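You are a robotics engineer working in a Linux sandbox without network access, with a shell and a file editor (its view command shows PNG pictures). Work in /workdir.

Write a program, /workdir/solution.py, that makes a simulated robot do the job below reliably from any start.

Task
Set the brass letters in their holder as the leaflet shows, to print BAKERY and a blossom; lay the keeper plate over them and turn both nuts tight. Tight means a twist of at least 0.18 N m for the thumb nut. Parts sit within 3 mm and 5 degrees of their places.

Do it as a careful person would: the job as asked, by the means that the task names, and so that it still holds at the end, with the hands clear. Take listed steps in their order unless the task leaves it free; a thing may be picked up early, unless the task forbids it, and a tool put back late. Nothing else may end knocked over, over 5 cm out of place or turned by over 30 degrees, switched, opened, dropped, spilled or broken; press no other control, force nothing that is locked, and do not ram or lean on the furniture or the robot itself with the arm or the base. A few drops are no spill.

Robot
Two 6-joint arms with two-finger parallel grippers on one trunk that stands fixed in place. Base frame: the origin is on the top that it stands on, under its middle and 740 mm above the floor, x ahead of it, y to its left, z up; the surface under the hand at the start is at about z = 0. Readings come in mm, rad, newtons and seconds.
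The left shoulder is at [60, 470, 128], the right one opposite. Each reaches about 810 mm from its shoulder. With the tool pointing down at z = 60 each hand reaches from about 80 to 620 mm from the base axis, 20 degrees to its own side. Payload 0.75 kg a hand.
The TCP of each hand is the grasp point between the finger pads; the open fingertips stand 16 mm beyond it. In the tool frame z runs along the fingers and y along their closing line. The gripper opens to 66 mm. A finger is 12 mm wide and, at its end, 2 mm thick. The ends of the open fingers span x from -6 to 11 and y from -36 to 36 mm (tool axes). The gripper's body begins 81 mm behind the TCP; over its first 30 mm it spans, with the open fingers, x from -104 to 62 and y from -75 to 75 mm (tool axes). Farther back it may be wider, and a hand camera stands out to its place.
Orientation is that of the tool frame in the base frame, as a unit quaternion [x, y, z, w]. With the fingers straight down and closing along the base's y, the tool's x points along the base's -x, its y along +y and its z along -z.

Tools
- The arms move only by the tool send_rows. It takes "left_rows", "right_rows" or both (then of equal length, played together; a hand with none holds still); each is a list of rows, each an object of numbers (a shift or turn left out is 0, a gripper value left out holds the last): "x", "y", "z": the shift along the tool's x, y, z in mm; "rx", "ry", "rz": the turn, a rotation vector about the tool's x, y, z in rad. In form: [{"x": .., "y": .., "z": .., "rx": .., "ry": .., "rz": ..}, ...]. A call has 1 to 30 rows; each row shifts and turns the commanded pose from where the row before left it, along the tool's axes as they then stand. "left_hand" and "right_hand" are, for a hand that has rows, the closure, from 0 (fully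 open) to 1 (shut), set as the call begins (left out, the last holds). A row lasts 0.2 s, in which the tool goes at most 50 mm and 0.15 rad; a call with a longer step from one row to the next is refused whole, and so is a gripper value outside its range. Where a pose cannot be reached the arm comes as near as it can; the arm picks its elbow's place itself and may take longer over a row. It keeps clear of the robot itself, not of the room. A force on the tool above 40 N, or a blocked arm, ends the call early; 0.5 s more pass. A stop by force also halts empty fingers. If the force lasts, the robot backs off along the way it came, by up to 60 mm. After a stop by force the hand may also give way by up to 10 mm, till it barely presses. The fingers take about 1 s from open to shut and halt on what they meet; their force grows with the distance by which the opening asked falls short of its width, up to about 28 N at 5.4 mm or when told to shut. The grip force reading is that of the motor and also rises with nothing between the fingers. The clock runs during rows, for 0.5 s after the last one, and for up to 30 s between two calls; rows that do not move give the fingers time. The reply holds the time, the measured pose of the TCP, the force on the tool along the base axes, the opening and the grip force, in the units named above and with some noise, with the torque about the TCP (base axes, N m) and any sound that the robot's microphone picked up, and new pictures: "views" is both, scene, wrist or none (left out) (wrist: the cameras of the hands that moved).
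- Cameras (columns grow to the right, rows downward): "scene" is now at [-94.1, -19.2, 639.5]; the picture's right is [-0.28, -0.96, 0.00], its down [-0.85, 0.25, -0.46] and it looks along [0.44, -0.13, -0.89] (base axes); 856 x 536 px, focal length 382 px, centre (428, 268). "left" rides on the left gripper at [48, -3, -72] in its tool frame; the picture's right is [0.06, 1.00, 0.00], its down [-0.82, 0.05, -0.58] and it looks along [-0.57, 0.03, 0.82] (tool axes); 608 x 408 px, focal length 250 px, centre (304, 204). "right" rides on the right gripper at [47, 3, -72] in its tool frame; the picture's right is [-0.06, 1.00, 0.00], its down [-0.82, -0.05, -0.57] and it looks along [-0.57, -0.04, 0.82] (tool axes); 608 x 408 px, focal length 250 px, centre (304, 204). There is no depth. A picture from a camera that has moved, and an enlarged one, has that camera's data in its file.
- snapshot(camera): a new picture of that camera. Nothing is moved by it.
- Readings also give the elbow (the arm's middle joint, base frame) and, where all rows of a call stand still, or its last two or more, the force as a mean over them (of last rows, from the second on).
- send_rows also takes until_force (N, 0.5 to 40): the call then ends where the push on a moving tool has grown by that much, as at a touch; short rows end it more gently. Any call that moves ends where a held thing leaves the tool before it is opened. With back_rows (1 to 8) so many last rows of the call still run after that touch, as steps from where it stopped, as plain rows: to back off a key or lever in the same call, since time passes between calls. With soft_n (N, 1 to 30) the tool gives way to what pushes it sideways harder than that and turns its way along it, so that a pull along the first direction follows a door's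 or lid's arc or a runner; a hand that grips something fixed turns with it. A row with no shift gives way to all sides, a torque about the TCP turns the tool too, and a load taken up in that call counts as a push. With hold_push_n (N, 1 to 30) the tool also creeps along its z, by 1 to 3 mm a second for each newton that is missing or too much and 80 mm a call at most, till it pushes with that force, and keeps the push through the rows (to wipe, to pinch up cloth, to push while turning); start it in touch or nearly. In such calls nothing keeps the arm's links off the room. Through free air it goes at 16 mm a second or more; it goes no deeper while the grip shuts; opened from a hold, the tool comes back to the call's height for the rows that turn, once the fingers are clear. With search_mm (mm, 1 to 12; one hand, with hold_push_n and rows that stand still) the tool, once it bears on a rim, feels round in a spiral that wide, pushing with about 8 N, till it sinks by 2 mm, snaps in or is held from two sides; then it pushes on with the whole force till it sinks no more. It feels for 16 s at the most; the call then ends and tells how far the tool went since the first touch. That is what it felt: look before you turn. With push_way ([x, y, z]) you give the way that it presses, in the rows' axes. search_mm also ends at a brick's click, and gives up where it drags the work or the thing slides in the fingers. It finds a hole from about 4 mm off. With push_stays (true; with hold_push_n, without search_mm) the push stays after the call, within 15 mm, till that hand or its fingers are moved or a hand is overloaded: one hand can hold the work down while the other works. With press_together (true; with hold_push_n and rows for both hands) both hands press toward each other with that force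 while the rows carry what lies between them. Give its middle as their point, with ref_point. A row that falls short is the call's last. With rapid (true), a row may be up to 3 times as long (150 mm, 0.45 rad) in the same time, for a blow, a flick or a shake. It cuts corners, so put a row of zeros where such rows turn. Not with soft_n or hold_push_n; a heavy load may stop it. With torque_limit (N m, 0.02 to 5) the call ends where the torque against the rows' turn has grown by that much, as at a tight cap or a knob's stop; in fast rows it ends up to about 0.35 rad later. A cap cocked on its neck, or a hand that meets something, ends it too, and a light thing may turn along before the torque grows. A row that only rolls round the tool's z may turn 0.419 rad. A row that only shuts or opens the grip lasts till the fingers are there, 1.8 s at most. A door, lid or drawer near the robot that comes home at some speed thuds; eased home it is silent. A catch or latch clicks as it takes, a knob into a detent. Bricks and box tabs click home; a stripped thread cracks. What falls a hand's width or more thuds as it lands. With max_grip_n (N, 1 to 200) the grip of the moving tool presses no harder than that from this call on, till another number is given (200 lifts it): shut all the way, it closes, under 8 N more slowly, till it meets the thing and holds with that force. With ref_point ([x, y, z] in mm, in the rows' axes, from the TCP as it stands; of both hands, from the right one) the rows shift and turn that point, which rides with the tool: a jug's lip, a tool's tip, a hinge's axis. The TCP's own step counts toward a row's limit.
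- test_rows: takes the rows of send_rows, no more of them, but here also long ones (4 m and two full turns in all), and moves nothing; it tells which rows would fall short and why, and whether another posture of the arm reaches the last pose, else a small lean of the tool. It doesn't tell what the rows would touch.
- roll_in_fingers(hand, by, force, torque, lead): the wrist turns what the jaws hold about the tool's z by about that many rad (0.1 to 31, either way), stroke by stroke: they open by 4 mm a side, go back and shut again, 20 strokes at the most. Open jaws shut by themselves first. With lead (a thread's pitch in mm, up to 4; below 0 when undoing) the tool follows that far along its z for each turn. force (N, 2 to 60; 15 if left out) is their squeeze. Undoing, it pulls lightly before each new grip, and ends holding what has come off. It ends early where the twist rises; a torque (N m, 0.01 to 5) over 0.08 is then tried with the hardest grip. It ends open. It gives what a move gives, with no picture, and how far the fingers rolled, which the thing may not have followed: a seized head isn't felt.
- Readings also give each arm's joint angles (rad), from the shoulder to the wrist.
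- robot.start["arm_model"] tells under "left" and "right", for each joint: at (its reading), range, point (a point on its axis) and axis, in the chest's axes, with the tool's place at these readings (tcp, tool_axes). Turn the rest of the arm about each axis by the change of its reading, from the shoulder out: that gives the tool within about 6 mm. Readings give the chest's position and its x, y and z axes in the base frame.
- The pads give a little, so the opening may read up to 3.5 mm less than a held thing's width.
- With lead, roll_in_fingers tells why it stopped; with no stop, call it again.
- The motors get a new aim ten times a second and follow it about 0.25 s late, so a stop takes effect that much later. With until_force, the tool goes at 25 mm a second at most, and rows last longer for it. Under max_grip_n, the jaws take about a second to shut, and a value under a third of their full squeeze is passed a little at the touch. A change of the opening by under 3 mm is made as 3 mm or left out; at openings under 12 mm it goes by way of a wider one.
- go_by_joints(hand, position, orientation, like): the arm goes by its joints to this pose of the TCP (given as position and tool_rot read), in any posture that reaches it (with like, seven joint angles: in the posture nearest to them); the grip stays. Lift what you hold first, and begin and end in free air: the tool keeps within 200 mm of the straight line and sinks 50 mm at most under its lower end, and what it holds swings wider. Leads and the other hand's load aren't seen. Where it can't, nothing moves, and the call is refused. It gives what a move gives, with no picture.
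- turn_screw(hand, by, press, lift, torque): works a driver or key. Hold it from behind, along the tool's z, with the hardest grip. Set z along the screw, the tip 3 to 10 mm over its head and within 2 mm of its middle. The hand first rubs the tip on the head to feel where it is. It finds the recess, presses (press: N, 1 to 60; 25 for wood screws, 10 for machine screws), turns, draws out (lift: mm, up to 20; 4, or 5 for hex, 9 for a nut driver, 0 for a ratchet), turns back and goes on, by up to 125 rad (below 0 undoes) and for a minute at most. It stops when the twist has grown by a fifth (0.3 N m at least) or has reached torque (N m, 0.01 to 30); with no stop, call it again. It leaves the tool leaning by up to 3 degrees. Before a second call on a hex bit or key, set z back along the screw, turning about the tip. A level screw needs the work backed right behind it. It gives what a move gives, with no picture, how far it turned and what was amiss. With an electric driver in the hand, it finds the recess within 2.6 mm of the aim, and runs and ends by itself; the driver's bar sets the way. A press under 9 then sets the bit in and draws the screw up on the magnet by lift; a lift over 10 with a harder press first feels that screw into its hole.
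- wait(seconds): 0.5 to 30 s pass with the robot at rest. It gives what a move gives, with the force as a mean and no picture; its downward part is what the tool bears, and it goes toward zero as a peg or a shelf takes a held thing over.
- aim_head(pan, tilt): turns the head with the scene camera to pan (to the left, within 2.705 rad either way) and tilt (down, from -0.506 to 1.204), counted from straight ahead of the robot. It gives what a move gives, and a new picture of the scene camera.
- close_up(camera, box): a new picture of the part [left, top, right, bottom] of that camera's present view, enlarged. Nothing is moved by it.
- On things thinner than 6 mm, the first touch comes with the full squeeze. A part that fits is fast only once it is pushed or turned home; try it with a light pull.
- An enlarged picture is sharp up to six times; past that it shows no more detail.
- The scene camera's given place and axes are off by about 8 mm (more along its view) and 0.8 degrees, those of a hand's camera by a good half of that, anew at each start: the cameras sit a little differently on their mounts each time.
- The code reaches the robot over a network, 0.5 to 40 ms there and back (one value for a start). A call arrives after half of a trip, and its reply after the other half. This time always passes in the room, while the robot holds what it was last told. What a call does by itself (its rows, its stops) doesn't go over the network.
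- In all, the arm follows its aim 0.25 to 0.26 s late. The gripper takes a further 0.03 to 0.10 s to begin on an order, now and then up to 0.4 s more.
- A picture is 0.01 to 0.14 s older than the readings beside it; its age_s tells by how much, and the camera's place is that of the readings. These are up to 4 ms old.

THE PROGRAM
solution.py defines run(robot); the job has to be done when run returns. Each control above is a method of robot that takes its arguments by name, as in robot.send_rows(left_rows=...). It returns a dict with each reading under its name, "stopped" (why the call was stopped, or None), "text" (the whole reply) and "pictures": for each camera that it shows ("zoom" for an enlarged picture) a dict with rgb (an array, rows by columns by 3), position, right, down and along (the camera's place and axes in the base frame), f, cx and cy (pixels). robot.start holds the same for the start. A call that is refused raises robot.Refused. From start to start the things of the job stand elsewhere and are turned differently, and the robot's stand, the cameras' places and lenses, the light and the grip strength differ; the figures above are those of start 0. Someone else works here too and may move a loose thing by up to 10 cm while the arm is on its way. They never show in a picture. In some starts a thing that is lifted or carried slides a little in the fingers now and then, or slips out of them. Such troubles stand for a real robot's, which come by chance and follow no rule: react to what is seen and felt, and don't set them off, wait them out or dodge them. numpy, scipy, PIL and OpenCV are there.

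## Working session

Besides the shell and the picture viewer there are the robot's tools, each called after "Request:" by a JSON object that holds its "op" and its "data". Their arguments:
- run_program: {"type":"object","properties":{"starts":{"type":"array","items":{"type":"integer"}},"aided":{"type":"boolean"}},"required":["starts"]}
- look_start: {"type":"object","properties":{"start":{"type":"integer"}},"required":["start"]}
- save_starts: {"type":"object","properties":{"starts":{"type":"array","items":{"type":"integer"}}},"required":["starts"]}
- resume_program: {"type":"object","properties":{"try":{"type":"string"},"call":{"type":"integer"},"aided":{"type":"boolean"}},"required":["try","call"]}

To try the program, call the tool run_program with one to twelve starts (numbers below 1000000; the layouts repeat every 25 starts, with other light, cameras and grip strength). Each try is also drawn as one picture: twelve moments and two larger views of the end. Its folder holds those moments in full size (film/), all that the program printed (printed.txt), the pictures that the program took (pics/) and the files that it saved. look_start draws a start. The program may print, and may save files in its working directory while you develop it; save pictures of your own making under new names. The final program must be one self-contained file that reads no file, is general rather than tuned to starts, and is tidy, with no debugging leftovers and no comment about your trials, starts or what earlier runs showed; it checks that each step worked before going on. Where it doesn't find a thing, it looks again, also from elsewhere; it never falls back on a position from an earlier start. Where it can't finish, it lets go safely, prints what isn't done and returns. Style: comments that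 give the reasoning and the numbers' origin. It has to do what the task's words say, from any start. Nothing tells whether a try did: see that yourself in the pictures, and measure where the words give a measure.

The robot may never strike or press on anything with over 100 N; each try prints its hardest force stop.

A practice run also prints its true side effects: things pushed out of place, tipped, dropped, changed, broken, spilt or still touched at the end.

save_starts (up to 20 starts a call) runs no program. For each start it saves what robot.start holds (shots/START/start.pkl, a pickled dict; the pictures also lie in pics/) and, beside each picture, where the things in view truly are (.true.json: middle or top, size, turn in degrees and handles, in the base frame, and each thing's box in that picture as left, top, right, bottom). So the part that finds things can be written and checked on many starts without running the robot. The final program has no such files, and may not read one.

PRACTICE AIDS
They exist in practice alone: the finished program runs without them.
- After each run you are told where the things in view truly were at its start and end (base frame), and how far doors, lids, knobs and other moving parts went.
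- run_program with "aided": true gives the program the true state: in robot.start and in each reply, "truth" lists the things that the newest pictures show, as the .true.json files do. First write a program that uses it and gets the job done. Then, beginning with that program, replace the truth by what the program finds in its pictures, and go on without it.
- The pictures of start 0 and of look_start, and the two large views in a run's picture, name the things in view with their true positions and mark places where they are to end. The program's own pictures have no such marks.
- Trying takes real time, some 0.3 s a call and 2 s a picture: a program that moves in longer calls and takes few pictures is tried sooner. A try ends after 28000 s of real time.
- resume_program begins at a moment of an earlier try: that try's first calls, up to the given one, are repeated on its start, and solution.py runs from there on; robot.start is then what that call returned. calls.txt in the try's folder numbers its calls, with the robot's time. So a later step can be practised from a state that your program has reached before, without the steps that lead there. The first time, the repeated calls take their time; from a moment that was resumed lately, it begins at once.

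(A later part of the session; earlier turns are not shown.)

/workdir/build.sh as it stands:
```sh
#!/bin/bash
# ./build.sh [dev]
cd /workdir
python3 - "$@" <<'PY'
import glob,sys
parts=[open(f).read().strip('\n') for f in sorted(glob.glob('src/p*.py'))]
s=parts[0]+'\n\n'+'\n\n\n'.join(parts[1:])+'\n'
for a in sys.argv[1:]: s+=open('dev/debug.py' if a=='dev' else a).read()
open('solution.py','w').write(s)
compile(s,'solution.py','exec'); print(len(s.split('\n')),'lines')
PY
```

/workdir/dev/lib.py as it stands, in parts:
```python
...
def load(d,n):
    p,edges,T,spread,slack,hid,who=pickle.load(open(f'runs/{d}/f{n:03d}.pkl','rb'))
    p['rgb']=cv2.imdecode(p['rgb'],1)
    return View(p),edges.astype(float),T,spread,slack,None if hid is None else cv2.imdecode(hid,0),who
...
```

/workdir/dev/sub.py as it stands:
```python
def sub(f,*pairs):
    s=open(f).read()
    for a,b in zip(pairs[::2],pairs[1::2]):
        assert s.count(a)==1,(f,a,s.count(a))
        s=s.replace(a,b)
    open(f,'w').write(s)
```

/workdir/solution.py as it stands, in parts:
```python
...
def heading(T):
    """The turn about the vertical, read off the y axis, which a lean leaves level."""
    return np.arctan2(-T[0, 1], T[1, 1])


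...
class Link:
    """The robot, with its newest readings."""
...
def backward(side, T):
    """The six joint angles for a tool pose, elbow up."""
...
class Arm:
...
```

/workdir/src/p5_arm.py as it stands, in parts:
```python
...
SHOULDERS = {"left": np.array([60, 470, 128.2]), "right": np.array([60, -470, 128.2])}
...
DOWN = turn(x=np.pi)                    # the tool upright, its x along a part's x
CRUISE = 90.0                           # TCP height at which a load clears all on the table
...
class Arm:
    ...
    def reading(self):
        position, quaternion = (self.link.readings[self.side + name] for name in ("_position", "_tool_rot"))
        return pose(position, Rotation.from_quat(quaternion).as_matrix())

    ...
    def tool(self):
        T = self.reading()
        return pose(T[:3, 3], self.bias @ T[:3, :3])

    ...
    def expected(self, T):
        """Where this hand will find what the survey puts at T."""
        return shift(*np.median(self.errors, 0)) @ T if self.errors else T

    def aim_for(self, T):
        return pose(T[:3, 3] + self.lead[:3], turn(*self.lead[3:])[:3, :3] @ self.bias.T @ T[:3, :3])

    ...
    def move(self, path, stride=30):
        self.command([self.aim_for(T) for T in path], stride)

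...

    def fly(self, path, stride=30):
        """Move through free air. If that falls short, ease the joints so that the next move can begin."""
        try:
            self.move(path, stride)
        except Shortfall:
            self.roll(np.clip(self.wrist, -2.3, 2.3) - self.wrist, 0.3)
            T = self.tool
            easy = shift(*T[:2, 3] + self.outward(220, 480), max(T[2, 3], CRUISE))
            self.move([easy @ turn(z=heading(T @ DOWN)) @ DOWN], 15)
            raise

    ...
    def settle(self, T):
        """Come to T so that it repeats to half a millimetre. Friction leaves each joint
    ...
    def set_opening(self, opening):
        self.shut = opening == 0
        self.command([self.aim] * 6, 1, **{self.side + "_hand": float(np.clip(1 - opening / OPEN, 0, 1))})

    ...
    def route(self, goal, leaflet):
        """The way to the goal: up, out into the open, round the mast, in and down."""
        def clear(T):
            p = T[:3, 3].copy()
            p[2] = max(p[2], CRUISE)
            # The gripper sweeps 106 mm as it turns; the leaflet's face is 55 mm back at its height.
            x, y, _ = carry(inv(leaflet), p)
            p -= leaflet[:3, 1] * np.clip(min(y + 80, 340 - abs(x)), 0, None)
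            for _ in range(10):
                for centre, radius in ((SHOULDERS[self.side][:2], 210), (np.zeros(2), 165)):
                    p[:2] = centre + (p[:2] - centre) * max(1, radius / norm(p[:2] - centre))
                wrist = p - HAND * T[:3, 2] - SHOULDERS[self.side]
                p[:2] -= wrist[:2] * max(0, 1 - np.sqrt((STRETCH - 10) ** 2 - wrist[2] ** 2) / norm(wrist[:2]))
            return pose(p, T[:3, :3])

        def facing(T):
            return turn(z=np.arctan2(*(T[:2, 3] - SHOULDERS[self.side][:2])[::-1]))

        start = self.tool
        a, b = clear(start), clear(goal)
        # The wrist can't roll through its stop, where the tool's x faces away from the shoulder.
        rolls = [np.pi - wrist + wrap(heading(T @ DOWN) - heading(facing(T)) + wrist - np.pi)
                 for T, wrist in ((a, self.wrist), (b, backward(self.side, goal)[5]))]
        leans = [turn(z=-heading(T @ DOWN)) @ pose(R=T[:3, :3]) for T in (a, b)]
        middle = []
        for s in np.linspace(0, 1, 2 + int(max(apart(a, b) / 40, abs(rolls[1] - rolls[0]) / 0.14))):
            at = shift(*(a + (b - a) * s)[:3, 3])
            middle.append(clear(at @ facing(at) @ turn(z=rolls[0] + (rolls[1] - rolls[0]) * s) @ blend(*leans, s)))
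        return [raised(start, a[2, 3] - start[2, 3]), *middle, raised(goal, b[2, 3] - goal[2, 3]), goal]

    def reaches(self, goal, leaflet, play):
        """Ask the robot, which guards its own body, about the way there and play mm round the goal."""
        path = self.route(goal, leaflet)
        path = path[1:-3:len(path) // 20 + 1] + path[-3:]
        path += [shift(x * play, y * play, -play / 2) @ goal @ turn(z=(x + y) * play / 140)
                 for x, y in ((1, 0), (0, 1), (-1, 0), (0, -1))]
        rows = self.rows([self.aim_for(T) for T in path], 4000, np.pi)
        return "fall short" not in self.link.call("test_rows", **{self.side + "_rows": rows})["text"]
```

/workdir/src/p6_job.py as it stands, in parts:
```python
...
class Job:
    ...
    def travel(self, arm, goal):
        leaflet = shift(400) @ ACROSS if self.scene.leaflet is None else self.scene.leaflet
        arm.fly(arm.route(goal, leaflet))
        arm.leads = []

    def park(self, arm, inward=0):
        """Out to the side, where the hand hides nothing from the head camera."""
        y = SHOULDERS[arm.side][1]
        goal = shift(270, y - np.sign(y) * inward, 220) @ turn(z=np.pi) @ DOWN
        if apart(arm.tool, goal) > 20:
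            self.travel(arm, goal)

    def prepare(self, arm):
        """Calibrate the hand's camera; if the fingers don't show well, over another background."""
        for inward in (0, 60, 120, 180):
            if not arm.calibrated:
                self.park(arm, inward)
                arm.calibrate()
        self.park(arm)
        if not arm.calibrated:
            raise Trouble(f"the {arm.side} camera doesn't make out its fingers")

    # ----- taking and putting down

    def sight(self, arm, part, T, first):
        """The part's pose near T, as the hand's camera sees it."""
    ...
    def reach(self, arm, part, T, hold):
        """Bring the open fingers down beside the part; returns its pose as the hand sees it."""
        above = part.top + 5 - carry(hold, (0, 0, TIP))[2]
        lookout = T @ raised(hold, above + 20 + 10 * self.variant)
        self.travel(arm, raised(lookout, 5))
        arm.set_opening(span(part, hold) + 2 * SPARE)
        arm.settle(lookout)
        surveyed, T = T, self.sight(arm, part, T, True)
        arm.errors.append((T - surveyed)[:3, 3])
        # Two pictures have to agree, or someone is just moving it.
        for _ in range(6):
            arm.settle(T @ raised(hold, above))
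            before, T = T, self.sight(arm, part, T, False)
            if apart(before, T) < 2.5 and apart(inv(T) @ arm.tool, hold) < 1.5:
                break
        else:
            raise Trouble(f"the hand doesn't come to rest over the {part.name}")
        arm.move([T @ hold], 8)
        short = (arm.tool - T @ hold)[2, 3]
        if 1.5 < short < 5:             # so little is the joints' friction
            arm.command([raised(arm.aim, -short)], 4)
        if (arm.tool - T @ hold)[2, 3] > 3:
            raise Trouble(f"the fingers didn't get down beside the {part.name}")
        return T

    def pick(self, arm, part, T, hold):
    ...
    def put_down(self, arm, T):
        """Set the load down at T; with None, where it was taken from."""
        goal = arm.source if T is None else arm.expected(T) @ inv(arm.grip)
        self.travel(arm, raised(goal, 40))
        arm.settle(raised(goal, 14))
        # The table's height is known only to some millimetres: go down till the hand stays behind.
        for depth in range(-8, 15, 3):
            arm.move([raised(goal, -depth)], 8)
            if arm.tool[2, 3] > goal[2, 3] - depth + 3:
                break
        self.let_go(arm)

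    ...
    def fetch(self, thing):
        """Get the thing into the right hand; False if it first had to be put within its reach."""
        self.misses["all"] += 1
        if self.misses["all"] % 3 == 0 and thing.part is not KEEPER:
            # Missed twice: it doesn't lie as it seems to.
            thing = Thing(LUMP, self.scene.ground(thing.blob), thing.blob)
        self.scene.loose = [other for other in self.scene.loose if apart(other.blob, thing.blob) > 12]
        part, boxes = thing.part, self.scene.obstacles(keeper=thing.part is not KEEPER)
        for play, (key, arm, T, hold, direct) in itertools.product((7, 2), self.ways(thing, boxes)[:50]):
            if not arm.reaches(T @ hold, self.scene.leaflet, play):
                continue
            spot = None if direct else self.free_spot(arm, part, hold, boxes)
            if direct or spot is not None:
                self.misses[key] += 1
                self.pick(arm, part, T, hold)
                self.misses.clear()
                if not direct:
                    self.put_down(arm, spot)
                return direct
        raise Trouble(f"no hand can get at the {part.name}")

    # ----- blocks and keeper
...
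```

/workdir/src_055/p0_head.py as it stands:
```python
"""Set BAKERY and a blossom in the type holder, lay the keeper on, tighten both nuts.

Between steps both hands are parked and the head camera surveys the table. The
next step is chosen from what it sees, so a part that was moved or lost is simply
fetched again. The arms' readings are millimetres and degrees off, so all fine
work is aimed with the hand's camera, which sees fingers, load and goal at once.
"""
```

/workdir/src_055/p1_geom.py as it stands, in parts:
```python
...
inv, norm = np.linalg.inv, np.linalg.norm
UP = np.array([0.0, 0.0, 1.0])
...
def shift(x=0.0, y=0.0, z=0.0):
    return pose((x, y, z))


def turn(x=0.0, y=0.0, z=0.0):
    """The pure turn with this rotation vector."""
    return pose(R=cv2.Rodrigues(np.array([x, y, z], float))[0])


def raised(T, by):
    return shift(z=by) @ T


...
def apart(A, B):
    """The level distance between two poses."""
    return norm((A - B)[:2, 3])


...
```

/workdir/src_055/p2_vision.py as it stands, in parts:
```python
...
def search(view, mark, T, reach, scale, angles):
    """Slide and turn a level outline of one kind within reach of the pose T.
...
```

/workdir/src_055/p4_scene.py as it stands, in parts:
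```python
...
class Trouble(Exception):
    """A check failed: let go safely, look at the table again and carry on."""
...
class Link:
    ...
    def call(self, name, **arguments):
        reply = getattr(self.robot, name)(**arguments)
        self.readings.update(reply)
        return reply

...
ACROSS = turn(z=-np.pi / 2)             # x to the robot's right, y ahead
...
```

```bash
cd /workdir && cat > /tmp/x4.py <<'EOF'

import re
def run(robot):
    j = _J["j"] = Job(robot); arm = j.left
    S = SHOULDERS["left"]
    def nearest(az, off, lean, z):
        out = np.array([np.cos(az), np.sin(az), 0])
        def at(r):
            # off = 0: the tool's x (camera) faces the shoulder
            return shift(*(S[:2] + r * out[:2]), z) @ turn(z=az + np.pi + off) @ turn(y=lean) @ DOWN
        path = arm.route(at(200), shift(480) @ ACROSS)
        path = path[1:-3:len(path) // 5 + 1] + path[-3:]
        rs = list(range(160, 70, -5))
        rows0 = arm.rows([arm.aim_for(T) for T in path], 4000, np.pi)
        rows = arm.rows([arm.aim_for(T) for T in path + [at(r) for r in rs]], 4000, np.pi)
        text = j.link.call("test_rows", left_rows=rows)["text"]
        m = re.search(r"row (\d+): ([a-z0-9, ']+)", text)
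        if "fall short" not in text: return " ok "
        k = int(m.group(1)) - 1 - len(rows0)
        return "  x " if k < 0 else f"{rs[k] + 5:3d}" + ("b" if "body" in m.group(2) else "j")
    j.park(arm)
    for opening in (66, 30):
        arm.set_opening(opening)
        print("opening", opening)
        for az in ((-1.45, -0.6, -2.0) if opening == 66 else (-1.45,)):
            for off, sign in ((0, -1), (0.4, -1), (0.8, -1), (-0.8, -1), (2.4, 1), (-2.7, 1)) if az == -1.45 else ((0, -1), (0.8, -1)):
                print(f"az {az} off {off}", " | ".join(f"lean {lean}: " + " ".join(nearest(az, off, sign * lean, z) for z in (22, 45, 70, 90)) for lean in (0, 0.25, 0.47, 0.7, 0.9)))
EOF
./build.sh dev /tmp/x4.py; grep -n "LEAN" src/p0_head.py src/p3_parts.py src/p6_job.py | head -5; grep -n "def obstacles" -A26 src/p4_scene.py
```

```text
1673 lines
src/p6_job.py:8:LEAN, LOW_LEAN = 0.75, 0.65             # then the gripper's body nearly touches the table: at a block, at a nut
src/p6_job.py:25:    angle = min(part.tipped, (LOW_LEAN if part in NUT.lying else LEAN) + np.arctan2(-hold[0, 2], -hold[2, 2]))
src/p6_job.py:203:        then = grasp(part, lean=LEAN if part.tipped and attitude is None else 0)
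src/p6_job.py:212:        leans = np.arange(-3, 4) * LEAN / 3
src/p6_job.py:429:        stages = [(part, grasp(part, lean=LEAN), part.resting(turn(y=-LEAN - LOW_LEAN))) for part in (NUT, *NUT.lying)]
261:    def obstacles(self, keeper=True):
262-        """Boxes (pose of the middle, half sides) with the room to be left round each."""
263-        boxes = [(shift(z=350), (0, 0, 350), 33 + 6), (shift(), (0, 0, 0), 66)]  # the mast and its foot
264-        boxes += [(shift(*shoulder[:2], 60), (0, 0, 60), 85) for shoulder in SHOULDERS.values()]
265-        # The leaflet is 420 x 282 and leans back by 20 degrees.
266-        boxes.append((self.leaflet @ turn(x=-0.35) @ shift(0, 20, 141), (210, 20, 141), 15))
267-        boxes.append((self.holder @ shift(z=-15), (*HOLDER.half, 8), 3))
268-        boxes.append((self.holder @ shift(z=-10), (PLATE[0], 26, 10), 2))
269-        boxes += [(self.holder @ shift(x), (13, 13, STUD_TOP + NUT_TOP), 2) for x in (STUD, -STUD)]
270-        boxes += [(self.holder @ T, (*part.half, part.top), 2) for part, T in self.seated]
271-        # The rest: two bars, joined by a low strip.
272-        boxes += [(self.rest @ shift(x, 0, -7), (7, 28, 7), 3) for x in (68, -68)]
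273-        boxes.append((self.rest @ shift(z=-11.5), (68, 10, 2.5), 2))
274-        if keeper:
275-            boxes.append((self.keeper, (*PLATE, THICK), 3))
276-        for thing in self.loose:
277-            part = thing.part or LUMP
278-            boxes.append((thing.T, (*part.half, part.top), 2))
279-        return boxes
```

Request:
{"op": "run_program", "data": {"starts": [137], "aided": true}}

```text
start 137: the program ran to its end; ended at 14 s after 325 calls; force stops 0; side effects: none; picture: runs/066_start137/film.png
truly, at the start (base frame, mm): letter b block middle [223.0, 257.0, 12.0], turned -64.0 degrees; letter a block middle [54.0, -280.0, 12.0], turned 107.0 degrees; letter k block middle [221.0, 135.0, 12.0], turned -65.0 degrees; letter e block middle [135.0, 196.0, 12.0], turned -153.0 degrees; letter r block middle [363.0, -153.0, 12.0], turned 17.0 degrees; letter y block middle [73.0, 355.0, 12.0], turned 146.0 degrees; blossom block middle [299.0, -373.0, 12.0], turned -130.0 degrees; keeper plate middle [265.0, -108.0, 17.0], turned -97.0 degrees; thumb nut middle [136.0, 132.0, 5.0], turned 72.0 degrees; thumb nut middle [202.0, -356.0, 5.0], turned -128.0 degrees; leaflet middle [509.0, -64.0, 133.0], turned -85.0 degrees; keeper rest middle [265.0, -108.0, 7.0], turned -97.0 degrees; type holder middle [160.0, -110.0, 20.0], turned -90.0 degrees; letter p block middle [70.0, 80.0, 12.0], turned -86.0 degrees; gold foil reel middle [560.0, -440.0, 50.0], turned 90.0 degrees; letter f block middle [80.0, -380.0, 12.0], turned -85.0 degrees
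truly, at the end (base frame, mm): letter b block middle [223.0, 257.0, 12.0], turned -64.0 degrees; letter a block middle [54.0, -280.0, 12.0], turned 107.0 degrees; letter k block middle [221.0, 135.0, 12.0], turned -65.0 degrees; letter e block middle [135.0, 196.0, 12.0], turned -153.0 degrees; letter r block middle [363.0, -153.0, 12.0], turned 17.0 degrees; letter y block middle [73.0, 355.0, 12.0], turned 146.0 degrees; blossom block middle [299.0, -373.0, 12.0], turned -130.0 degrees; keeper plate middle [265.0, -108.0, 17.0], turned -97.0 degrees; thumb nut middle [136.0, 132.0, 5.0], turned 72.0 degrees; thumb nut middle [202.0, -356.0, 5.0], turned -128.0 degrees; leaflet middle [509.0, -64.0, 133.0], turned -85.0 degrees; cake slice blank right side middle [218.0, 642.0, 1.0], turned to -0.0 degrees (shut 90.0, open 0.0); keeper rest middle [265.0, -108.0, 7.0], turned -97.0 degrees; cake slice blank right ear middle [109.0, 610.0, 1.0], turned to -0.0 degrees (shut 107.0, open 0.0); cake slice blank middle [208.0, 700.0, 1.0], turned -90.0 degrees; type holder middle [160.0, -110.0, 20.0], turned -90.0 degrees
truly, parts that move: cake slice blank right side turns from 90 (shut) to 0 (open) degrees: -0 at the start, -0 to -0 on the way, -0 at the end; cake slice blank right ear turns from 107 (shut) to 0 (open) degrees: -0 at the start, -0 to -0 on the way, -0 at the end
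0b 130b 125b | lean 0.9: 120b 130b 130b 125b
az -1.45 off 0.8 lean 0: 160b 155b 140b 130b | lean 0.25: 150b 145b 140b 130b | lean 0.47: 145b 140b 135b 135b | lean 0.7: 135b 135b 135b 135b | lean 0.9: 130b 135b 135b 135b
az -1.45 off -0.8 lean 0: 165b 165b 150b 140b | lean 0.25: 155b 155b 150b 140b | lean 0.47: 150b 145b 145b 140b | lean 0.7: 140b 140b 140b 140b | lean 0.9: 140b 140b 140b 140b
az -1.45 off 2.4 lean 0: 165b 160b 150b 135b | lean 0.25: 155b 150b 145b 135b | lean 0.47: 145b 145b 140b 135b | lean 0.7: 135b 140b 140b 140b | lean 0.9: 135b 140b 140b 140b
az -1.45 off -2.7 lean 0: 150b 140b 130b 120b | lean 0.25: 135b 130b 125b 120b | lean 0.47: 120b 125b 120b 120b | lean 0.7: 120b 125b 125b 125b | lean 0.9: 115b 125b 125b 125b
az -0.6 off 0 lean 0: 130b 125b 120b 115b | lean 0.25: 115b 120b 120b 120b | lean 0.47: 115b 125b 125b 125b | lean 0.7: 110b 125b 125b 120b | lean 0.9: 110b 125b 125b 120b
az -0.6 off 0.8 lean 0: 165b 165b 155b 145b | lean 0.25: 160b 155b 150b 150b | lean 0.47: 150b 150b 150b 150b | lean 0.7: 145b 150b 150b 150b | lean 0.9: 145b 150b 150b 150b
az -2.0 off 0 lean 0: 130b 125b 120b 115b | lean 0.25: 115b 120b 120b 120b | lean 0.47: 115b 120b 120b 120b | lean 0.7: 110b 125b 125b 125b | lean 0.9: 110b 125b 125b 125b
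az -2.0 off 0.8 lean 0: 165b 165b 155b 145b | lean 0.25: 160b 155b 150b 145b | lean 0.47: 145b 145b 150b 150b | lean 0.7: 145b 150b 150b 150b | lean 0.9: 140b 150b 150b 150b
opening 30
az -1.45 off 0 lean 0: 135b 130b 120b 115b | lean 0.25: 120b 115b 115b 120b | lean 0.47: 115b 120b 120b 120b | lean 0.7: 110b 120b 120b 125b | lean 0.9: 110b 125b 125b 125b
az -1.45 off 0.4 lean 0: 140b 130b 120b 115b | lean 0.25: 130b 120b 120b 115b | lean 0.47: 120b 115b 120b 120b | lean 0.7: 110b 120b 120b 120b | lean 0.9: 110b 120b 120b 120b
az -1.45 off 0.8 lean 0: 145b 145b 130b 120b | lean 0.25: 135b 130b 125b 120b | lean 0.47: 130b 125b 125b 125b | lean 0.7: 120b 125b 125b 125b | lean 0.9: 120b 125b 125b 125b
az -1.45 off -0.8 lean 0: 150b 150b 135b 125b | lean 0.25: 145b 140b 135b 125b | lean 0.47: 135b 135b 130b 125b | lean 0.7: 125b 130b 130b 125b | lean 0.9: 125b 125b 125b 125b
az -1.45 off 2.4 lean 0: 155b 150b 135b 125b | lean 0.25: 145b 140b 130b 125b | lean 0.47: 135b 135b 130b 125b | lean 0.7: 125b 125b 125b 125b | lean 0.9: 125b 125b 125b 125b
az -1.45 off -2.7 lean 0: 150b 135b 120b 110b | lean 0.25: 130b 125b 115b 110b | lean 0.47: 115b 115b 115b 110b | lean 0.7: 110b 115b 115b 115b | lean 0.9: 110b 115b 115b 115b
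```

```bash
cd /workdir && cp -r src src_056
grep -n "errors\|expected(\|outward(\|reaches(" src/*.py; grep -n "def apart" -A3 src/*.py; grep -n "def raised" -A3 src/*.py; grep -n "class Link" -A22 src/*.py; grep -n "class Trouble" -A8 src/*.py; sed -n 1,12p src/p6_job.py; grep -n "handles" src/p3_parts.py
```

```text
src/p4_scene.py:86:        # Fitted in the camera's own axes, in which its mounting errors are given.
src/p5_arm.py:65:        self.errors = []                # from where the survey put parts to where the hand found them
src/p5_arm.py:100:    def expected(self, T):
src/p5_arm.py:102:        return shift(*np.median(self.errors, 0)) @ T if self.errors else T
src/p5_arm.py:140:    def outward(self, near, far):
src/p5_arm.py:152:            easy = shift(*T[:2, 3] + self.outward(220, 480), max(T[2, 3], CRUISE))
src/p5_arm.py:158:        self.fly([shift(*np.clip(self.outward(170, np.inf), -12, 12), by) @ self.tool], 15)
src/p5_arm.py:259:    def reaches(self, goal, leaflet, play):
src/p6_job.py:89:            return arm.expected(T) if first else T
src/p6_job.py:111:        arm.errors.append((T - surveyed)[:3, 3])
src/p6_job.py:171:        goal = arm.source if T is None else arm.expected(T) @ inv(arm.grip)
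src/p6_job.py:195:            arm.reaches(S @ attitude @ hold, self.scene.leaflet, 6) for arm, _, attitude, hold in uses)), None)
src/p6_job.py:201:            return next((S for S in spots if arm.reaches(S @ hold, self.scene.leaflet, 6)), None)
src/p6_job.py:238:            if not arm.reaches(T @ hold, self.scene.leaflet, play):
src/p6_job.py:275:        """Load and holder from one picture, so that the arm's errors drop out."""
src/p6_job.py:347:            if room_for(arm, lookout, OPEN, boxes) > 0 and arm.reaches(lookout, self.scene.leaflet, 4):
src/p1_geom.py:68:def apart(A, B):
src/p1_geom.py-69-    """The level distance between two poses."""
src/p1_geom.py-70-    return norm((A - B)[:2, 3])
src/p1_geom.py-71-
src/p1_geom.py:32:def raised(T, by):
src/p1_geom.py-33-    return shift(z=by) @ T
src/p1_geom.py-34-
src/p1_geom.py-35-
src/p4_scene.py:13:class Link:
src/p4_scene.py-14-    """The robot, with its newest readings."""
src/p4_scene.py-15-
src/p4_scene.py-16-    def __init__(self, robot):
src/p4_scene.py-17-        self.robot, self.readings = robot, dict(robot.start)
src/p4_scene.py-18-
src/p4_scene.py-19-    def call(self, name, **arguments):
src/p4_scene.py-20-        reply = getattr(self.robot, name)(**arguments)
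src/p4_scene.py-21-        self.readings.update(reply)
src/p4_scene.py-22-        return reply
src/p4_scene.py-23-
src/p4_scene.py-24-    def close_up(self, camera, whole, point, zoom):
src/p4_scene.py-25-        """An enlarged view round a point; whole is that camera's plain view."""
src/p4_scene.py-26-        full = np.array([whole.width, whole.height])
src/p4_scene.py-27-        corner = np.clip(whole.project(point) - full / zoom / 2, 0, full - full / zoom)
src/p4_scene.py-28-        box = [float(v) for v in (*corner, *(corner + full / zoom))]
src/p4_scene.py-29-        return View(self.call("close_up", camera=camera, box=box)["pictures"]["zoom"], whole.T)
src/p4_scene.py-30-
src/p4_scene.py-31-
src/p4_scene.py-32-class Thing:
src/p4_scene.py-33-    """Something loose: its part (None if unknown), its pose, and where its blob showed."""
src/p4_scene.py-34-
src/p4_scene.py-35-    def __init__(self, part, T, blob):
src/p4_scene.py:5:class Trouble(Exception):
src/p4_scene.py-6-    """A check failed: let go safely, look at the table again and carry on."""
src/p4_scene.py-7-
src/p4_scene.py-8-
src/p4_scene.py-9-class Shortfall(Trouble):
src/p4_scene.py-10-    """A pose was out of the arm's reach."""
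src/p4_scene.py-11-
src/p4_scene.py-12-
src/p4_scene.py-13-class Link:
# ---------------------------------------------------------------------------
# The job
# ---------------------------------------------------------------------------

SPARE = 7.0                             # gap at each finger as it comes down or lets go
EMPTY = 7.0                             # an opening under this holds none of the parts
TILTED = [8, 8, 8, 0.05, 0.05, 0.05]    # spread of a fit in a hand's picture
LEAN, LOW_LEAN = 0.75, 0.65             # then the gripper's body nearly touches the table: at a block, at a nut
TIGHT = 0.18                            # N m, as the task asks
FIRST_TURN = 1.2                        # a third of it already takes a nut into its thread
PITCH = 1.0                             # of the M6 thread

60:        self.spins, self.handles = range(0, 360, 15), [(0,) * 6]  # how and where it may be taken
134:    part.handles = list(itertools.product((0, -25, 25, -50, 50), (0, -RAIL, RAIL), (0, 3), (0, -0.2, 0.2), [0], [0]))
156:    part.handles = [(0, 0, z, 0, 0, 0) for z in (0, 4, 8)]
```

```bash
cd /workdir && cat > /tmp/e.py <<'EOF'
exec(open('dev/sub.py').read())
sub('src/p5_arm.py',
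'''        self.errors = []                # from where the survey put parts to where the hand found them
''',
'''        self.errors = []                # where the survey put parts, and how far off the hand found them
''',
'''        """Where this hand will find what the survey puts at T."""
        return shift(*np.median(self.errors, 0)) @ T if self.errors else T
''',
'''        """Where this hand will find what the survey puts at T: as far off as it last was there, else as usual."""
        errors = [error for place, error in self.errors if apart(place, T) < 10][-1:]
        return shift(*np.median(errors or [error for _, error in self.errors] or [(0, 0, 0)], 0)) @ T
''',
'''    def fly(self, path, stride=30):
''',
'''    def aloft(self, T):
        """T for a hand that hovers. The robot lets it come within 110 mm of the shoulder's axis at the
        table, but only 125 mm higher up; so there it keeps back, the way that runs along its pads."""
        along, out = np.cross(T[:3, 1], UP), T[:2, 3] - SHOULDERS[self.side][:2]
        return shift(*along * np.sign(along[:2] @ out) * np.clip(155 - norm(out), 0, 14)) @ T

    def bend(self):
        """Rows would drive a straight elbow, which the arm may start with, the wrong way into its stop."""
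        joints = list(self.link.readings[self.side + "_joint angles"])
        if joints[3] < 0.5:             # it is straight at 0.2
            aim = shift(*0.1 * (SHOULDERS[self.side] - self.tool[:3, 3])[:2]) @ self.reading()
            self.link.call("go_by_joints", hand=self.side, position=aim[:3, 3].tolist(), like=joints,
                           orientation=Rotation.from_matrix(aim[:3, :3]).as_quat().tolist())
            self.aim = aim

    def fly(self, path, stride=30):
''',
'''        return [raised(start, a[2, 3] - start[2, 3]), *middle, raised(goal, b[2, 3] - goal[2, 3]), goal]
''',
'''        up, down = (self.aloft(raised(T, max(CRUISE - T[2, 3], 0))) for T in (start, goal))
        return [up, *middle, down, goal]
''',
'''        """Ask the robot, which guards its own body, about the way there and play mm round the goal."""
        path = self.route(goal, leaflet)
        path = path[1:-3:len(path) // 20 + 1] + path[-3:]
        path += [shift(x * play, y * play, -play / 2) @ goal @ turn(z=(x + y) * play / 140)
                 for x, y in ((1, 0), (0, 1), (-1, 0), (0, -1))]
''',
'''        """Ask the robot, which guards its own body, about the way there and play mm round its last part."""
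        over = self.aloft(raised(goal, max(60 - goal[2, 3], 0)))
        path = self.route(over, leaflet)
        path = path[1:-3:len(path) // 16 + 1] + path[-3:]
        path += [shift(x * play, y * play, -play / 2) @ T @ turn(z=(x + y) * play / 140)
                 for T in (over, goal) for x, y in ((1, 0), (0, 1), (-1, 0), (0, -1))]
''')
sub('src/p6_job.py',
'''        arm.fly(arm.route(goal, leaflet))
''',
'''        arm.bend()
        arm.fly(arm.route(goal, leaflet))
''',
'''            raise Trouble(f"the {arm.side} camera doesn't make out its fingers")
''',
'''            raise Trouble(f"the {arm.side} camera doesn't make out its fingers")
        # The robot tests a way with the fingers as they stand, so they stand about as they will at a part.
        if not 35 < arm.opening < 46:
            arm.set_opening(41)
''',
'''        lookout = T @ raised(hold, above + 20 + 10 * self.variant)
''',
'''        lookout = arm.aloft(T @ raised(hold, above + 20 + 10 * self.variant))
''',
'''        arm.errors.append((T - surveyed)[:3, 3])
''',
'''        arm.errors.append((surveyed, (T - surveyed)[:3, 3]))
''',
'''            arm.settle(T @ raised(hold, above))
            before, T = T, self.sight(arm, part, T, False)
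            if apart(before, T) < 2.5 and apart(inv(T) @ arm.tool, hold) < 1.5:
''',
'''            arm.settle(arm.aloft(T @ raised(hold, above)))
            before, T = T, self.sight(arm, part, T, False)
            if apart(before, T) < 2.5 and apart(arm.tool, arm.aloft(T @ raised(hold, above))) < 1.5:
''',
'''        self.travel(arm, raised(goal, 40))
        arm.settle(raised(goal, 14))
''',
'''        self.travel(arm, arm.aloft(raised(goal, 40)))
        arm.settle(arm.aloft(raised(goal, 14)))
''',
'''            if not arm.reaches(T @ hold, self.scene.leaflet, play):
''',
'''            if not arm.reaches(arm.expected(T) @ hold, self.scene.leaflet, play):
''',
'''                self.pick(arm, part, T, hold)
                self.misses.clear()
''',
'''                try:
                    self.pick(arm, part, T, hold)
                except Shortfall:
                    self.misses["all"] -= 1  # that is no sign that it lies otherwise
                    raise
                self.misses.clear()
''')
EOF
python3 /tmp/e.py && ./build.sh dev && awk 'length>120' src/*.py | head
```

```text
1672 lines
```

Request:
{"op": "run_program", "data": {"starts": [138,137,162,187]}}

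```text
start 138: the program ran to its end; ended at 1387 s after 883 calls; force stops 1, the hardest at 54 N; side effects: none; picture: runs/067_start138/film.png
truly, at the start (base frame, mm): letter b block middle [150.0, 193.0, 12.0], turned -45.0 degrees; letter a block middle [241.0, -248.0, 12.0], turned -23.0 degrees; letter k block middle [163.0, 69.0, 12.0], turned 51.0 degrees; letter e block middle [128.0, 249.0, 12.0], turned 104.0 degrees; letter r block middle [7.0, -187.0, 12.0], turned -4.0 degrees; letter y block middle [263.0, 151.0, 12.0], turned -96.0 degrees; blossom block middle [153.0, -314.0, 12.0], turned -127.0 degrees; keeper plate middle [221.0, -82.0, 17.0], turned -92.0 degrees; thumb nut middle [34.0, 146.0, 5.0], turned 145.0 degrees; thumb nut middle [178.0, -386.0, 5.0], turned 12.0 degrees; leaflet middle [395.0, -142.0, 133.0], turned -87.0 degrees; keeper rest middle [221.0, -82.0, 7.0], turned -92.0 degrees; type holder middle [110.0, -110.0, 20.0], turned -90.0 degrees; letter p block middle [20.0, 80.0, 12.0], turned -86.0 degrees; gold foil reel middle [510.0, -440.0, 50.0], turned 90.0 degrees; letter f block middle [30.0, -380.0, 12.0], turned -85.0 degrees
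truly, at the end (base frame, mm): letter b block middle [109.0, -171.0, 26.0], turned -90.0 degrees; letter a block middle [109.0, -152.0, 26.0], turned -90.0 degrees; letter k block middle [109.0, -131.0, 26.0], turned -90.0 degrees; letter e block middle [109.0, -112.0, 26.0], turned -90.0 degrees; letter r block middle [109.0, -93.0, 26.0], turned -90.0 degrees; letter y block middle [109.0, -73.0, 26.0], turned -90.0 degrees; blossom block middle [109.0, -54.0, 26.0], turned -90.0 degrees; keeper plate middle [109.0, -110.0, 24.0], turned -90.0 degrees; thumb nut middle [109.0, -8.0, 32.0], turned 150.0 degrees; thumb nut middle [109.0, -213.0, 32.0], turned 24.0 degrees; silver foil reel middle [490.0, -520.0, 30.0], turned 90.0 degrees; gold foil reel middle [510.0, -440.0, 50.0], turned 90.0 degrees; cake slice blank right side middle [168.0, 642.0, 1.0], turned to -0.0 degrees (shut 90.0, open 0.0); leaflet middle [459.0, 700.0, 133.0], turned -90.0 degrees; letter f block middle [30.0, -380.0, 12.0], turned -85.0 degrees; cake slice blank right ear middle [59.0, 610.0, 1.0], turned to -0.0 degrees (shut 107.0, open 0.0)
truly, parts that move: cake slice blank right side turns from 90 (shut) to 0 (open) degrees: -0 at the start, -0 to -0 on the way, -0 at the end; cake slice blank right ear turns from 107 (shut) to 0 (open) degrees: -0 at the start, -0 to -0 on the way, -0 at the end
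Trying again: the left arm stopped in row 26 (left hand): the force on the tool passed its limit at 54 N (the readings are from after the stop).
Trying again: the right arm stopped in row 4 (right hand): the held thing left the tool.
Done.

start 137: the program ran to its end; ended at 1249 s after 731 calls; force stops 0; side effects: none; picture: runs/067_start137/film.png
truly, at the start (base frame, mm): letter b block middle [223.0, 257.0, 12.0], turned -64.0 degrees; letter a block middle [54.0, -280.0, 12.0], turned 107.0 degrees; letter k block middle [221.0, 135.0, 12.0], turned -65.0 degrees; letter e block middle [135.0, 196.0, 12.0], turned -153.0 degrees; letter r block middle [363.0, -153.0, 12.0], turned 17.0 degrees; letter y block middle [73.0, 355.0, 12.0], turned 146.0 degrees; blossom block middle [299.0, -373.0, 12.0], turned -130.0 degrees; keeper plate middle [265.0, -108.0, 17.0], turned -97.0 degrees; thumb nut middle [136.0, 132.0, 5.0], turned 72.0 degrees; thumb nut middle [202.0, -356.0, 5.0], turned -128.0 degrees; leaflet middle [509.0, -64.0, 133.0], turned -85.0 degrees; keeper rest middle [265.0, -108.0, 7.0], turned -97.0 degrees; type holder middle [160.0, -110.0, 20.0], turned -90.0 degrees; letter p block middle [70.0, 80.0, 12.0], turned -86.0 degrees; gold foil reel middle [560.0, -440.0, 50.0], turned 90.0 degrees; letter f block middle [80.0, -380.0, 12.0], turned -85.0 degrees
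truly, at the end (base frame, mm): letter b block middle [159.0, -171.0, 26.0], turned -90.0 degrees; letter a block middle [159.0, -152.0, 26.0], turned -90.0 degrees; letter k block middle [159.0, -131.0, 26.0], turned -90.0 degrees; letter e block middle [159.0, -112.0, 26.0], turned -90.0 degrees; letter r block middle [159.0, -93.0, 26.0], turned -90.0 degrees; letter y block middle [159.0, -74.0, 26.0], turned -90.0 degrees; blossom block middle [159.0, -53.0, 26.0], turned -90.0 degrees; keeper plate middle [158.0, -110.0, 24.0], turned -90.0 degrees; thumb nut middle [159.0, -8.0, 32.0], turned 159.0 degrees; thumb nut middle [159.0, -213.0, 32.0], turned -148.0 degrees; cake slice blank right side middle [218.0, 642.0, 1.0], turned to -0.0 degrees (shut 90.0, open 0.0); letter f block middle [80.0, -380.0, 12.0], turned -85.0 degrees; cake slice blank right ear middle [109.0, 610.0, 1.0], turned to -0.0 degrees (shut 107.0, open 0.0); cake slice blank middle [208.0, 700.0, 1.0], turned -90.0 degrees; silver foil reel middle [540.0, -520.0, 30.0], turned 90.0 degrees; gold foil reel middle [560.0, -440.0, 50.0], turned 90.0 degrees
truly, parts that move: cake slice blank right side turns from 90 (shut) to 0 (open) degrees: -0 at the start, -0 to -0 on the way, -0 at the end; cake slice blank right ear turns from 107 (shut) to 0 (open) degrees: -0 at the start, -0 to -0 on the way, -0 at the end
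Trying again: the K is not where it was.
Trying again: the left arm stopped in row 1 (left hand): the held thing left the tool.
Done.

start 162: the program ran to its end; ended at 1272 s after 751 calls; force stops 0; side effects: none; picture: runs/067_start162/film.png
truly, at the start (base frame, mm): letter b block middle [223.0, 257.0, 12.0], turned -64.0 degrees; letter a block middle [54.0, -280.0, 12.0], turned 107.0 degrees; letter k block middle [220.0, 135.0, 12.0], turned -65.0 degrees; letter e block middle [135.0, 196.0, 12.0], turned -153.0 degrees; letter r block middle [363.0, -153.0, 12.0], turned 17.0 degrees; letter y block middle [73.0, 355.0, 12.0], turned 146.0 degrees; blossom block middle [299.0, -373.0, 12.0], turned -130.0 degrees; keeper plate middle [265.0, -108.0, 17.0], turned -97.0 degrees; thumb nut middle [136.0, 132.0, 5.0], turned 72.0 degrees; thumb nut middle [202.0, -356.0, 5.0], turned -128.0 degrees; keeper rest middle [265.0, -108.0, 7.0], turned -97.0 degrees; leaflet middle [509.0, -63.0, 133.0], turned -85.0 degrees; type holder middle [160.0, -110.0, 20.0], turned -90.0 degrees; letter p block middle [70.0, 80.0, 12.0], turned -86.0 degrees; letter f block middle [80.0, -380.0, 12.0], turned -85.0 degrees; gold foil reel middle [560.0, -440.0, 50.0], turned 90.0 degrees
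truly, at the end (base frame, mm): letter b block middle [159.0, -171.0, 26.0], turned -90.0 degrees; letter a block middle [159.0, -152.0, 26.0], turned -90.0 degrees; letter k block middle [159.0, -131.0, 26.0], turned -90.0 degrees; letter e block middle [159.0, -112.0, 26.0], turned -90.0 degrees; letter r block middle [159.0, -93.0, 26.0], turned -90.0 degrees; letter y block middle [159.0, -73.0, 26.0], turned -90.0 degrees; blossom block middle [159.0, -54.0, 26.0], turned -90.0 degrees; keeper plate middle [159.0, -110.0, 24.0], turned -90.0 degrees; thumb nut middle [160.0, -8.0, 32.0], turned 160.0 degrees; thumb nut middle [159.0, -213.0, 32.0], turned -151.0 degrees; cake slice blank right side middle [217.0, 643.0, 1.0], turned to -0.0 degrees (shut 90.0, open 0.0); letter f block middle [80.0, -380.0, 12.0], turned -85.0 degrees; cake slice blank right ear middle [109.0, 610.0, 1.0], turned to -0.0 degrees (shut 107.0, open 0.0); cake slice blank middle [207.0, 700.0, 1.0], turned -90.0 degrees; silver foil reel middle [540.0, -520.0, 30.0], turned 90.0 degrees; gold foil reel middle [560.0, -440.0, 50.0], turned 90.0 degrees
truly, parts that move: cake slice blank right side turns from 90 (shut) to 0 (open) degrees: -0 at the start, -0 to -0 on the way, -0 at the end; cake slice blank right ear turns from 107 (shut) to 0 (open) degrees: -0 at the start, -0 to -0 on the way, -0 at the end
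Trying again: the B is not where it was.
Trying again: the Y sits badly in the fingers.
Done.

start 187: the program ran to its end; ended at 1411 s after 829 calls; force stops 0; side effects: none; picture: runs/067_start187/film.png
truly, at the start (base frame, mm): letter b block middle [223.0, 257.0, 12.0], turned -64.0 degrees; letter a block middle [54.0, -280.0, 12.0], turned 107.0 degrees; letter k block middle [221.0, 135.0, 12.0], turned -65.0 degrees; letter e block middle [135.0, 196.0, 12.0], turned -153.0 degrees; letter r block middle [363.0, -153.0, 12.0], turned 17.0 degrees; letter y block middle [73.0, 355.0, 12.0], turned 146.0 degrees; blossom block middle [299.0, -373.0, 12.0], turned -130.0 degrees; keeper plate middle [265.0, -108.0, 17.0], turned -97.0 degrees; thumb nut middle [136.0, 132.0, 5.0], turned 72.0 degrees; thumb nut middle [202.0, -356.0, 5.0], turned -128.0 degrees; keeper rest middle [265.0, -108.0, 7.0], turned -97.0 degrees; leaflet middle [509.0, -64.0, 133.0], turned -85.0 degrees; type holder middle [160.0, -110.0, 20.0], turned -90.0 degrees; letter p block middle [70.0, 80.0, 12.0], turned -86.0 degrees; letter f block middle [80.0, -380.0, 12.0], turned -85.0 degrees; gold foil reel middle [560.0, -440.0, 50.0], turned 90.0 degrees
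truly, at the end (base frame, mm): letter b block middle [159.0, -171.0, 26.0], turned -90.0 degrees; letter a block middle [159.0, -152.0, 26.0], turned -90.0 degrees; letter k block middle [159.0, -131.0, 26.0], turned -90.0 degrees; letter e block middle [159.0, -112.0, 26.0], turned -90.0 degrees; letter r block middle [159.0, -93.0, 26.0], turned -90.0 degrees; letter y block middle [159.0, -74.0, 26.0], turned -90.0 degrees; blossom block middle [159.0, -54.0, 26.0], turned -90.0 degrees; keeper plate middle [159.0, -112.0, 24.0], turned -90.0 degrees; thumb nut middle [159.0, -8.0, 32.0], turned 161.0 degrees; thumb nut middle [159.0, -213.0, 32.0], turned -153.0 degrees; cake slice blank right side middle [218.0, 642.0, 1.0], turned to -0.0 degrees (shut 90.0, open 0.0); letter f block middle [80.0, -380.0, 12.0], turned -85.0 degrees; cake slice blank right ear middle [109.0, 610.0, 1.0], turned to -0.0 degrees (shut 107.0, open 0.0); cake slice blank middle [208.0, 700.0, 1.0], turned -90.0 degrees; silver foil reel middle [540.0, -520.0, 30.0], turned 90.0 degrees; gold foil reel middle [560.0, -440.0, 50.0], turned 90.0 degrees
truly, parts that move: cake slice blank right side turns from 90 (shut) to 0 (open) degrees: -0 at the start, -0 to -0 on the way, -0 at the end; cake slice blank right ear turns from 107 (shut) to 0 (open) degrees: -0 at the start, -0 to -0 on the way, -0 at the end
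Trying again: the A is not where it was.
Trying again: the right arm stopped in row 4 (right hand): the held thing left the tool.
Done.
```

```bash
cd /workdir && head -12 runs/067_start138/log.txt | cut -c1-420; head -8 runs/067_start138/calls.txt; for s in 137 162 187; do echo == $s; awk '/PICK left Y/{p=1} p{print} /PICK right Y/{if(p)exit}' runs/067_start$s/log.txt | grep  "PICK\|PUT\|TROUBLE\|opening 0\|grip\|settle" | cut -c1-170 | head -9; done
```

```text
[3 t2]   reply go_by_joints {'hand': 'left', 'position': [322.89000000000004, 70.13000000000001, 207.9], 'like': [0.99, 0.897, 0.0, 0.194, 0.002, 2.08, 0.981], 'orientation': [0.0029997090423336563, 0.9999030141112187, 0.010998933155223404, -0.007999224112889749]} | 
[4 t7]   reply send_rows {} | left joints allow a turn about the tool's z of: [0.0, 0.0] stops so far: 1, the hardest at 54 N stopped in row 26 (left hand): the force on the tool passed its limit at 54 N (the readings are from after the stop); the commanded pose is now the measured one
[4 t7] TROUBLE the left arm stopped in row 26 (left hand): the force on the tool passed its limit at 54 N (the readings are from after the stop)
[5 t9]   reply go_by_joints {'hand': 'left', 'position': [439.98, 227.09, 264.2], 'like': [0.562, 0.843, 0.0, 0.082, 0.021, 2.227, 0.283], 'orientation': [0.14603381074123298, 0.9892290330347906, -0.006001389482516425, -0.008001852643355232]} | stops so far: 1, the hardest at 54 N
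[6 t14]  move left [270. 470. 220.] err [ 0.5 -1.2 -2.7] r[-0.1  0.9  0. ] F[ 4.2 -0.5  1.5]
[7 t16]  opening 66.0 -> 66.0 f0.1
[8 t16] calibrate left True [ 54.1  -4.3 -71.4]
[9 t23]  opening 41.0 -> 41.0 f0.1
[10 t27]  move right [ 270. -470.  220.] err [-0.1  0.6 -1.5] r[0.8 0.1 0.1] F[3.1 0.9 2.6]
[11 t29]  opening 66.0 -> 66.0 f0.2
[12 t29] calibrate right True [ 53.3   2.  -75.9]
[13 t36]  opening 41.0 -> 41.0 f0.1
1 0.0 s snapshot
2 0.1 s snapshot
3 1.7 s go_by_joints
4 7.3 s send_rows
5 9.1 s go_by_joints
6 14.0 s send_rows
7 15.7 s send_rows
8 15.7 s close_up
== 137
[316 t478] PICK left Y [ 73.3 355.9  -0. ] h146.4 tilt[ 0. -0.] hold [-13.6   3.6  22. ] r[ -5.6 -42.7 -14.3]
[319 t489]  settle left [ 91.8 334.9  59.7] err [-0.6 -2.6 -2. ] r[-0.8 -0.2  0.1] lead [-2.9  4.  -1.5] F[1.3 0.2 2. ]
[321 t491]  settle left [ 86.  333.1  44. ] err [ 0.7 -0.9 -0.5] r[-0.1 -0.1  0.3] lead [-3.6  4.9 -0.9] F[ 0.2 -0.5  1.4]
[324 t494]  opening 0.0 -> 20.4 f26.0
[326 t496]   fit63 check_grip q0.93 d [ 1.3  0.3 -0.8] r[ 0.5 -1.7 -0.3]
[326 t496]   grip [ -4.    0.3 -26.2] r[ 0.9 41.3 -0.6] w20.4
[326 t496] PUT left [225.  30.   0.] h180.0 tilt[0. 0.]
[328 t502]  settle left [236.4  31.   38.1] err [0.7 3.7 1.7] r[ 0.9  0.2 -0.6] lead [-4.3  1.2 -2.6] F[-0.6  1.1  1.1]
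[341 t516] PICK right Y [222.5  32.   -0. ] h176.2 tilt[-0. -0.] hold [-4.3  0.  26.5] r[-0.  0.  0.]
== 162
[297 t436] PICK left Y [ 73.  356.1  -0. ] h146.4 tilt[-0. -0.] hold [-9.9  5.7 24.4] r[ -7.5 -28.  -29.4]
[300 t448]  settle left [ 84.4 333.3  62. ] err [-0.1 -1.  -5.8] r[-0.2 -0.4  0.3] lead [-3.   1.9  0.6] F[1.2 0.  1.5]
[302 t450]  settle left [ 78.8 333.2  45.2] err [ 0.  -0.2  0.2] r[-0.2  0.1 -0.1] lead [-3.   2.1  0.4] F[0.6 0.6 2.3]
[305 t454]  opening 0.0 -> 26.8 f26.6
[307 t455]   fit69 check_grip q0.18 d [-1.3  0.1 -0.2] r[ 0.7 -0.4 -0.9]
[307 t455] TROUBLE the Y sits badly in the fingers
[310 t456] PUT left [360. -75.   0.] h-0.0 tilt[0. 0.]
[312 t465]  settle left [346.  -67.5  39.5] err [0.4 3.7 4.6] r[0.9 0.7 0.2] lead [-3.5 -1.6 -4.2] F[ 0.7 -0.4  1.7]
[325 t484] PICK right Y [348.  -77.7  -0. ] h-34.3 tilt[-0. -0.] hold [-4.3  0.  26.5] r[-0.  0.  0.]
== 187
[399 t624] PICK left Y [ 73.2 356.    0. ] h146.4 tilt[-0.  0.] hold [-13.6   3.6  22. ] r[ -5.6 -42.7 -14.3]
[402 t636]  settle left [ 91.7 334.9  59.7] err [ 1.9 -3.3 -2.9] r[-0.9 -0.3  0.3] lead [-5.6  3.8 -1.7] F[0.9 0.2 2.2]
[404 t638]  settle left [ 86.  332.9  44.3] err [ 0.1 -0.4 -1.2] r[-0.  -0.2 -0.1] lead [-5.7  4.2 -0.5] F[0.6 0.4 1.6]
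[407 t641]  opening 0.0 -> 20.4 f31.8
[409 t642]   fit77 check_grip q0.98 d [-0.4  0.3 -1.8] r[0.4 8.8 1. ]
[409 t642]   grip [ -6.6   0.3 -27. ] r[ 1.2 52.   0.5] w20.4
[409 t642] PUT left [225.  30.   0.] h180.0 tilt[0. 0.]
[411 t649]  settle left [239.3  29.9  37.5] err [0.2 4.  3.1] r[0.9 0.4 0.2] lead [-5.9  0.2 -3.6] F[-0.5  0.5  1. ]
[425 t663] PICK right Y [219.8  31.9   0. ] h176.3 tilt[-0. -0.] hold [-4.3  0.  26.5] r[-0.  0.  0.]
```

```bash
cd /workdir && cat > /tmp/r.py <<'EOF'
import pickle, numpy as np, importlib.util, os, sys
os.chdir('/tmp')
spec=importlib.util.spec_from_file_location('s','/workdir/solution.py'); s=importlib.util.module_from_spec(spec); spec.loader.exec_module(s)
st=pickle.load(open('/workdir/shots/138/start.pkl','rb'))
class R:
    start=st
    def snapshot(self,camera): return st
link=s.Link(R()); arm=s.Arm(link,'left')
goal=s.shift(270,470,220)@s.turn(z=np.pi)@s.DOWN
path=arm.route(goal, s.shift(400)@s.ACROSS)
np.set_printoptions(precision=2,suppress=True)
for T in path: print(T[:3,3], round(np.degrees(s.heading(T@s.DOWN))), s.backward('left',T))
print(len(arm.rows(path,30)))
EOF
python3 /tmp/r.py
```

```text
[352.1  25.7 207.9] 180 [-0.99  0.85  0.28 -0.    2.04 -0.98]
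[311.1   40.88 207.9 ] 180 [-1.04  0.55  0.84 -0.    1.78 -1.03]
[307.36  79.89 209.  ] 176 [-1.01  0.38  1.11 -0.    1.68 -0.94]
[303.63 118.9  210.1 ] 173 [-0.97  0.25  1.3   0.    1.61 -0.85]
[299.89 157.91 211.2 ] 171 [-0.92  0.13  1.47  0.    1.57 -0.75]
[296.15 196.92 212.3 ] 169 [-0.86  0.02  1.61  0.    1.54 -0.66]
[292.42 235.93 213.4 ] 167 [-0.79 -0.09  1.72  0.01  1.52 -0.57]
[288.68 274.94 214.5 ] 166 [-0.71 -0.19  1.82  0.01  1.52 -0.47]
[284.94 313.96 215.6 ] 167 [-0.61 -0.28  1.91  0.01  1.52 -0.38]
[281.21 352.97 216.7 ] 168 [-0.49 -0.36  1.97  0.    1.53 -0.29]
[277.47 391.98 217.8 ] 171 [-0.35 -0.42  2.02  0.    1.54 -0.19]
[273.74 430.99 218.9 ] 175 [-0.18 -0.47  2.05  0.    1.56 -0.1 ]
[270. 470. 220.] 180 [ 0.   -0.5   2.07  0.    1.57  0.  ]
[270. 470. 220.] 180 [ 0.   -0.5   2.07  0.    1.57  0.  ]
[270. 470. 220.] 180 [ 0.   -0.5   2.07  0.    1.57  0.  ]
27
```

```bash
cd /workdir && cat > /tmp/x5.py <<'EOF'

def run(robot):
    j = _J["j"] = Job(robot); arm = j.left
    def show(tag):
        r = j.link.readings
        print(tag, r["left_position"], np.round(r["left_joint angles"], 2).tolist(), r["left_ft_force"], "aim", arm.aim[:3, 3], " ".join(l for l in r["text"].split("\n") if not l.startswith(("left_", "right_", "chest", "head", "t:")))[:150] if tag != "start" else "")
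    show("start")
    arm.bend(); show("bend")
    goal = shift(270, 470, 220) @ turn(z=np.pi) @ DOWN
    path = arm.route(goal, shift(400) @ ACROSS)
    for T in path[:9]:
        try: arm.move([T])
        except Trouble as e: print(e)
        show("row")
EOF
./build.sh dev /tmp/x5.py
```

```text
1686 lines
```

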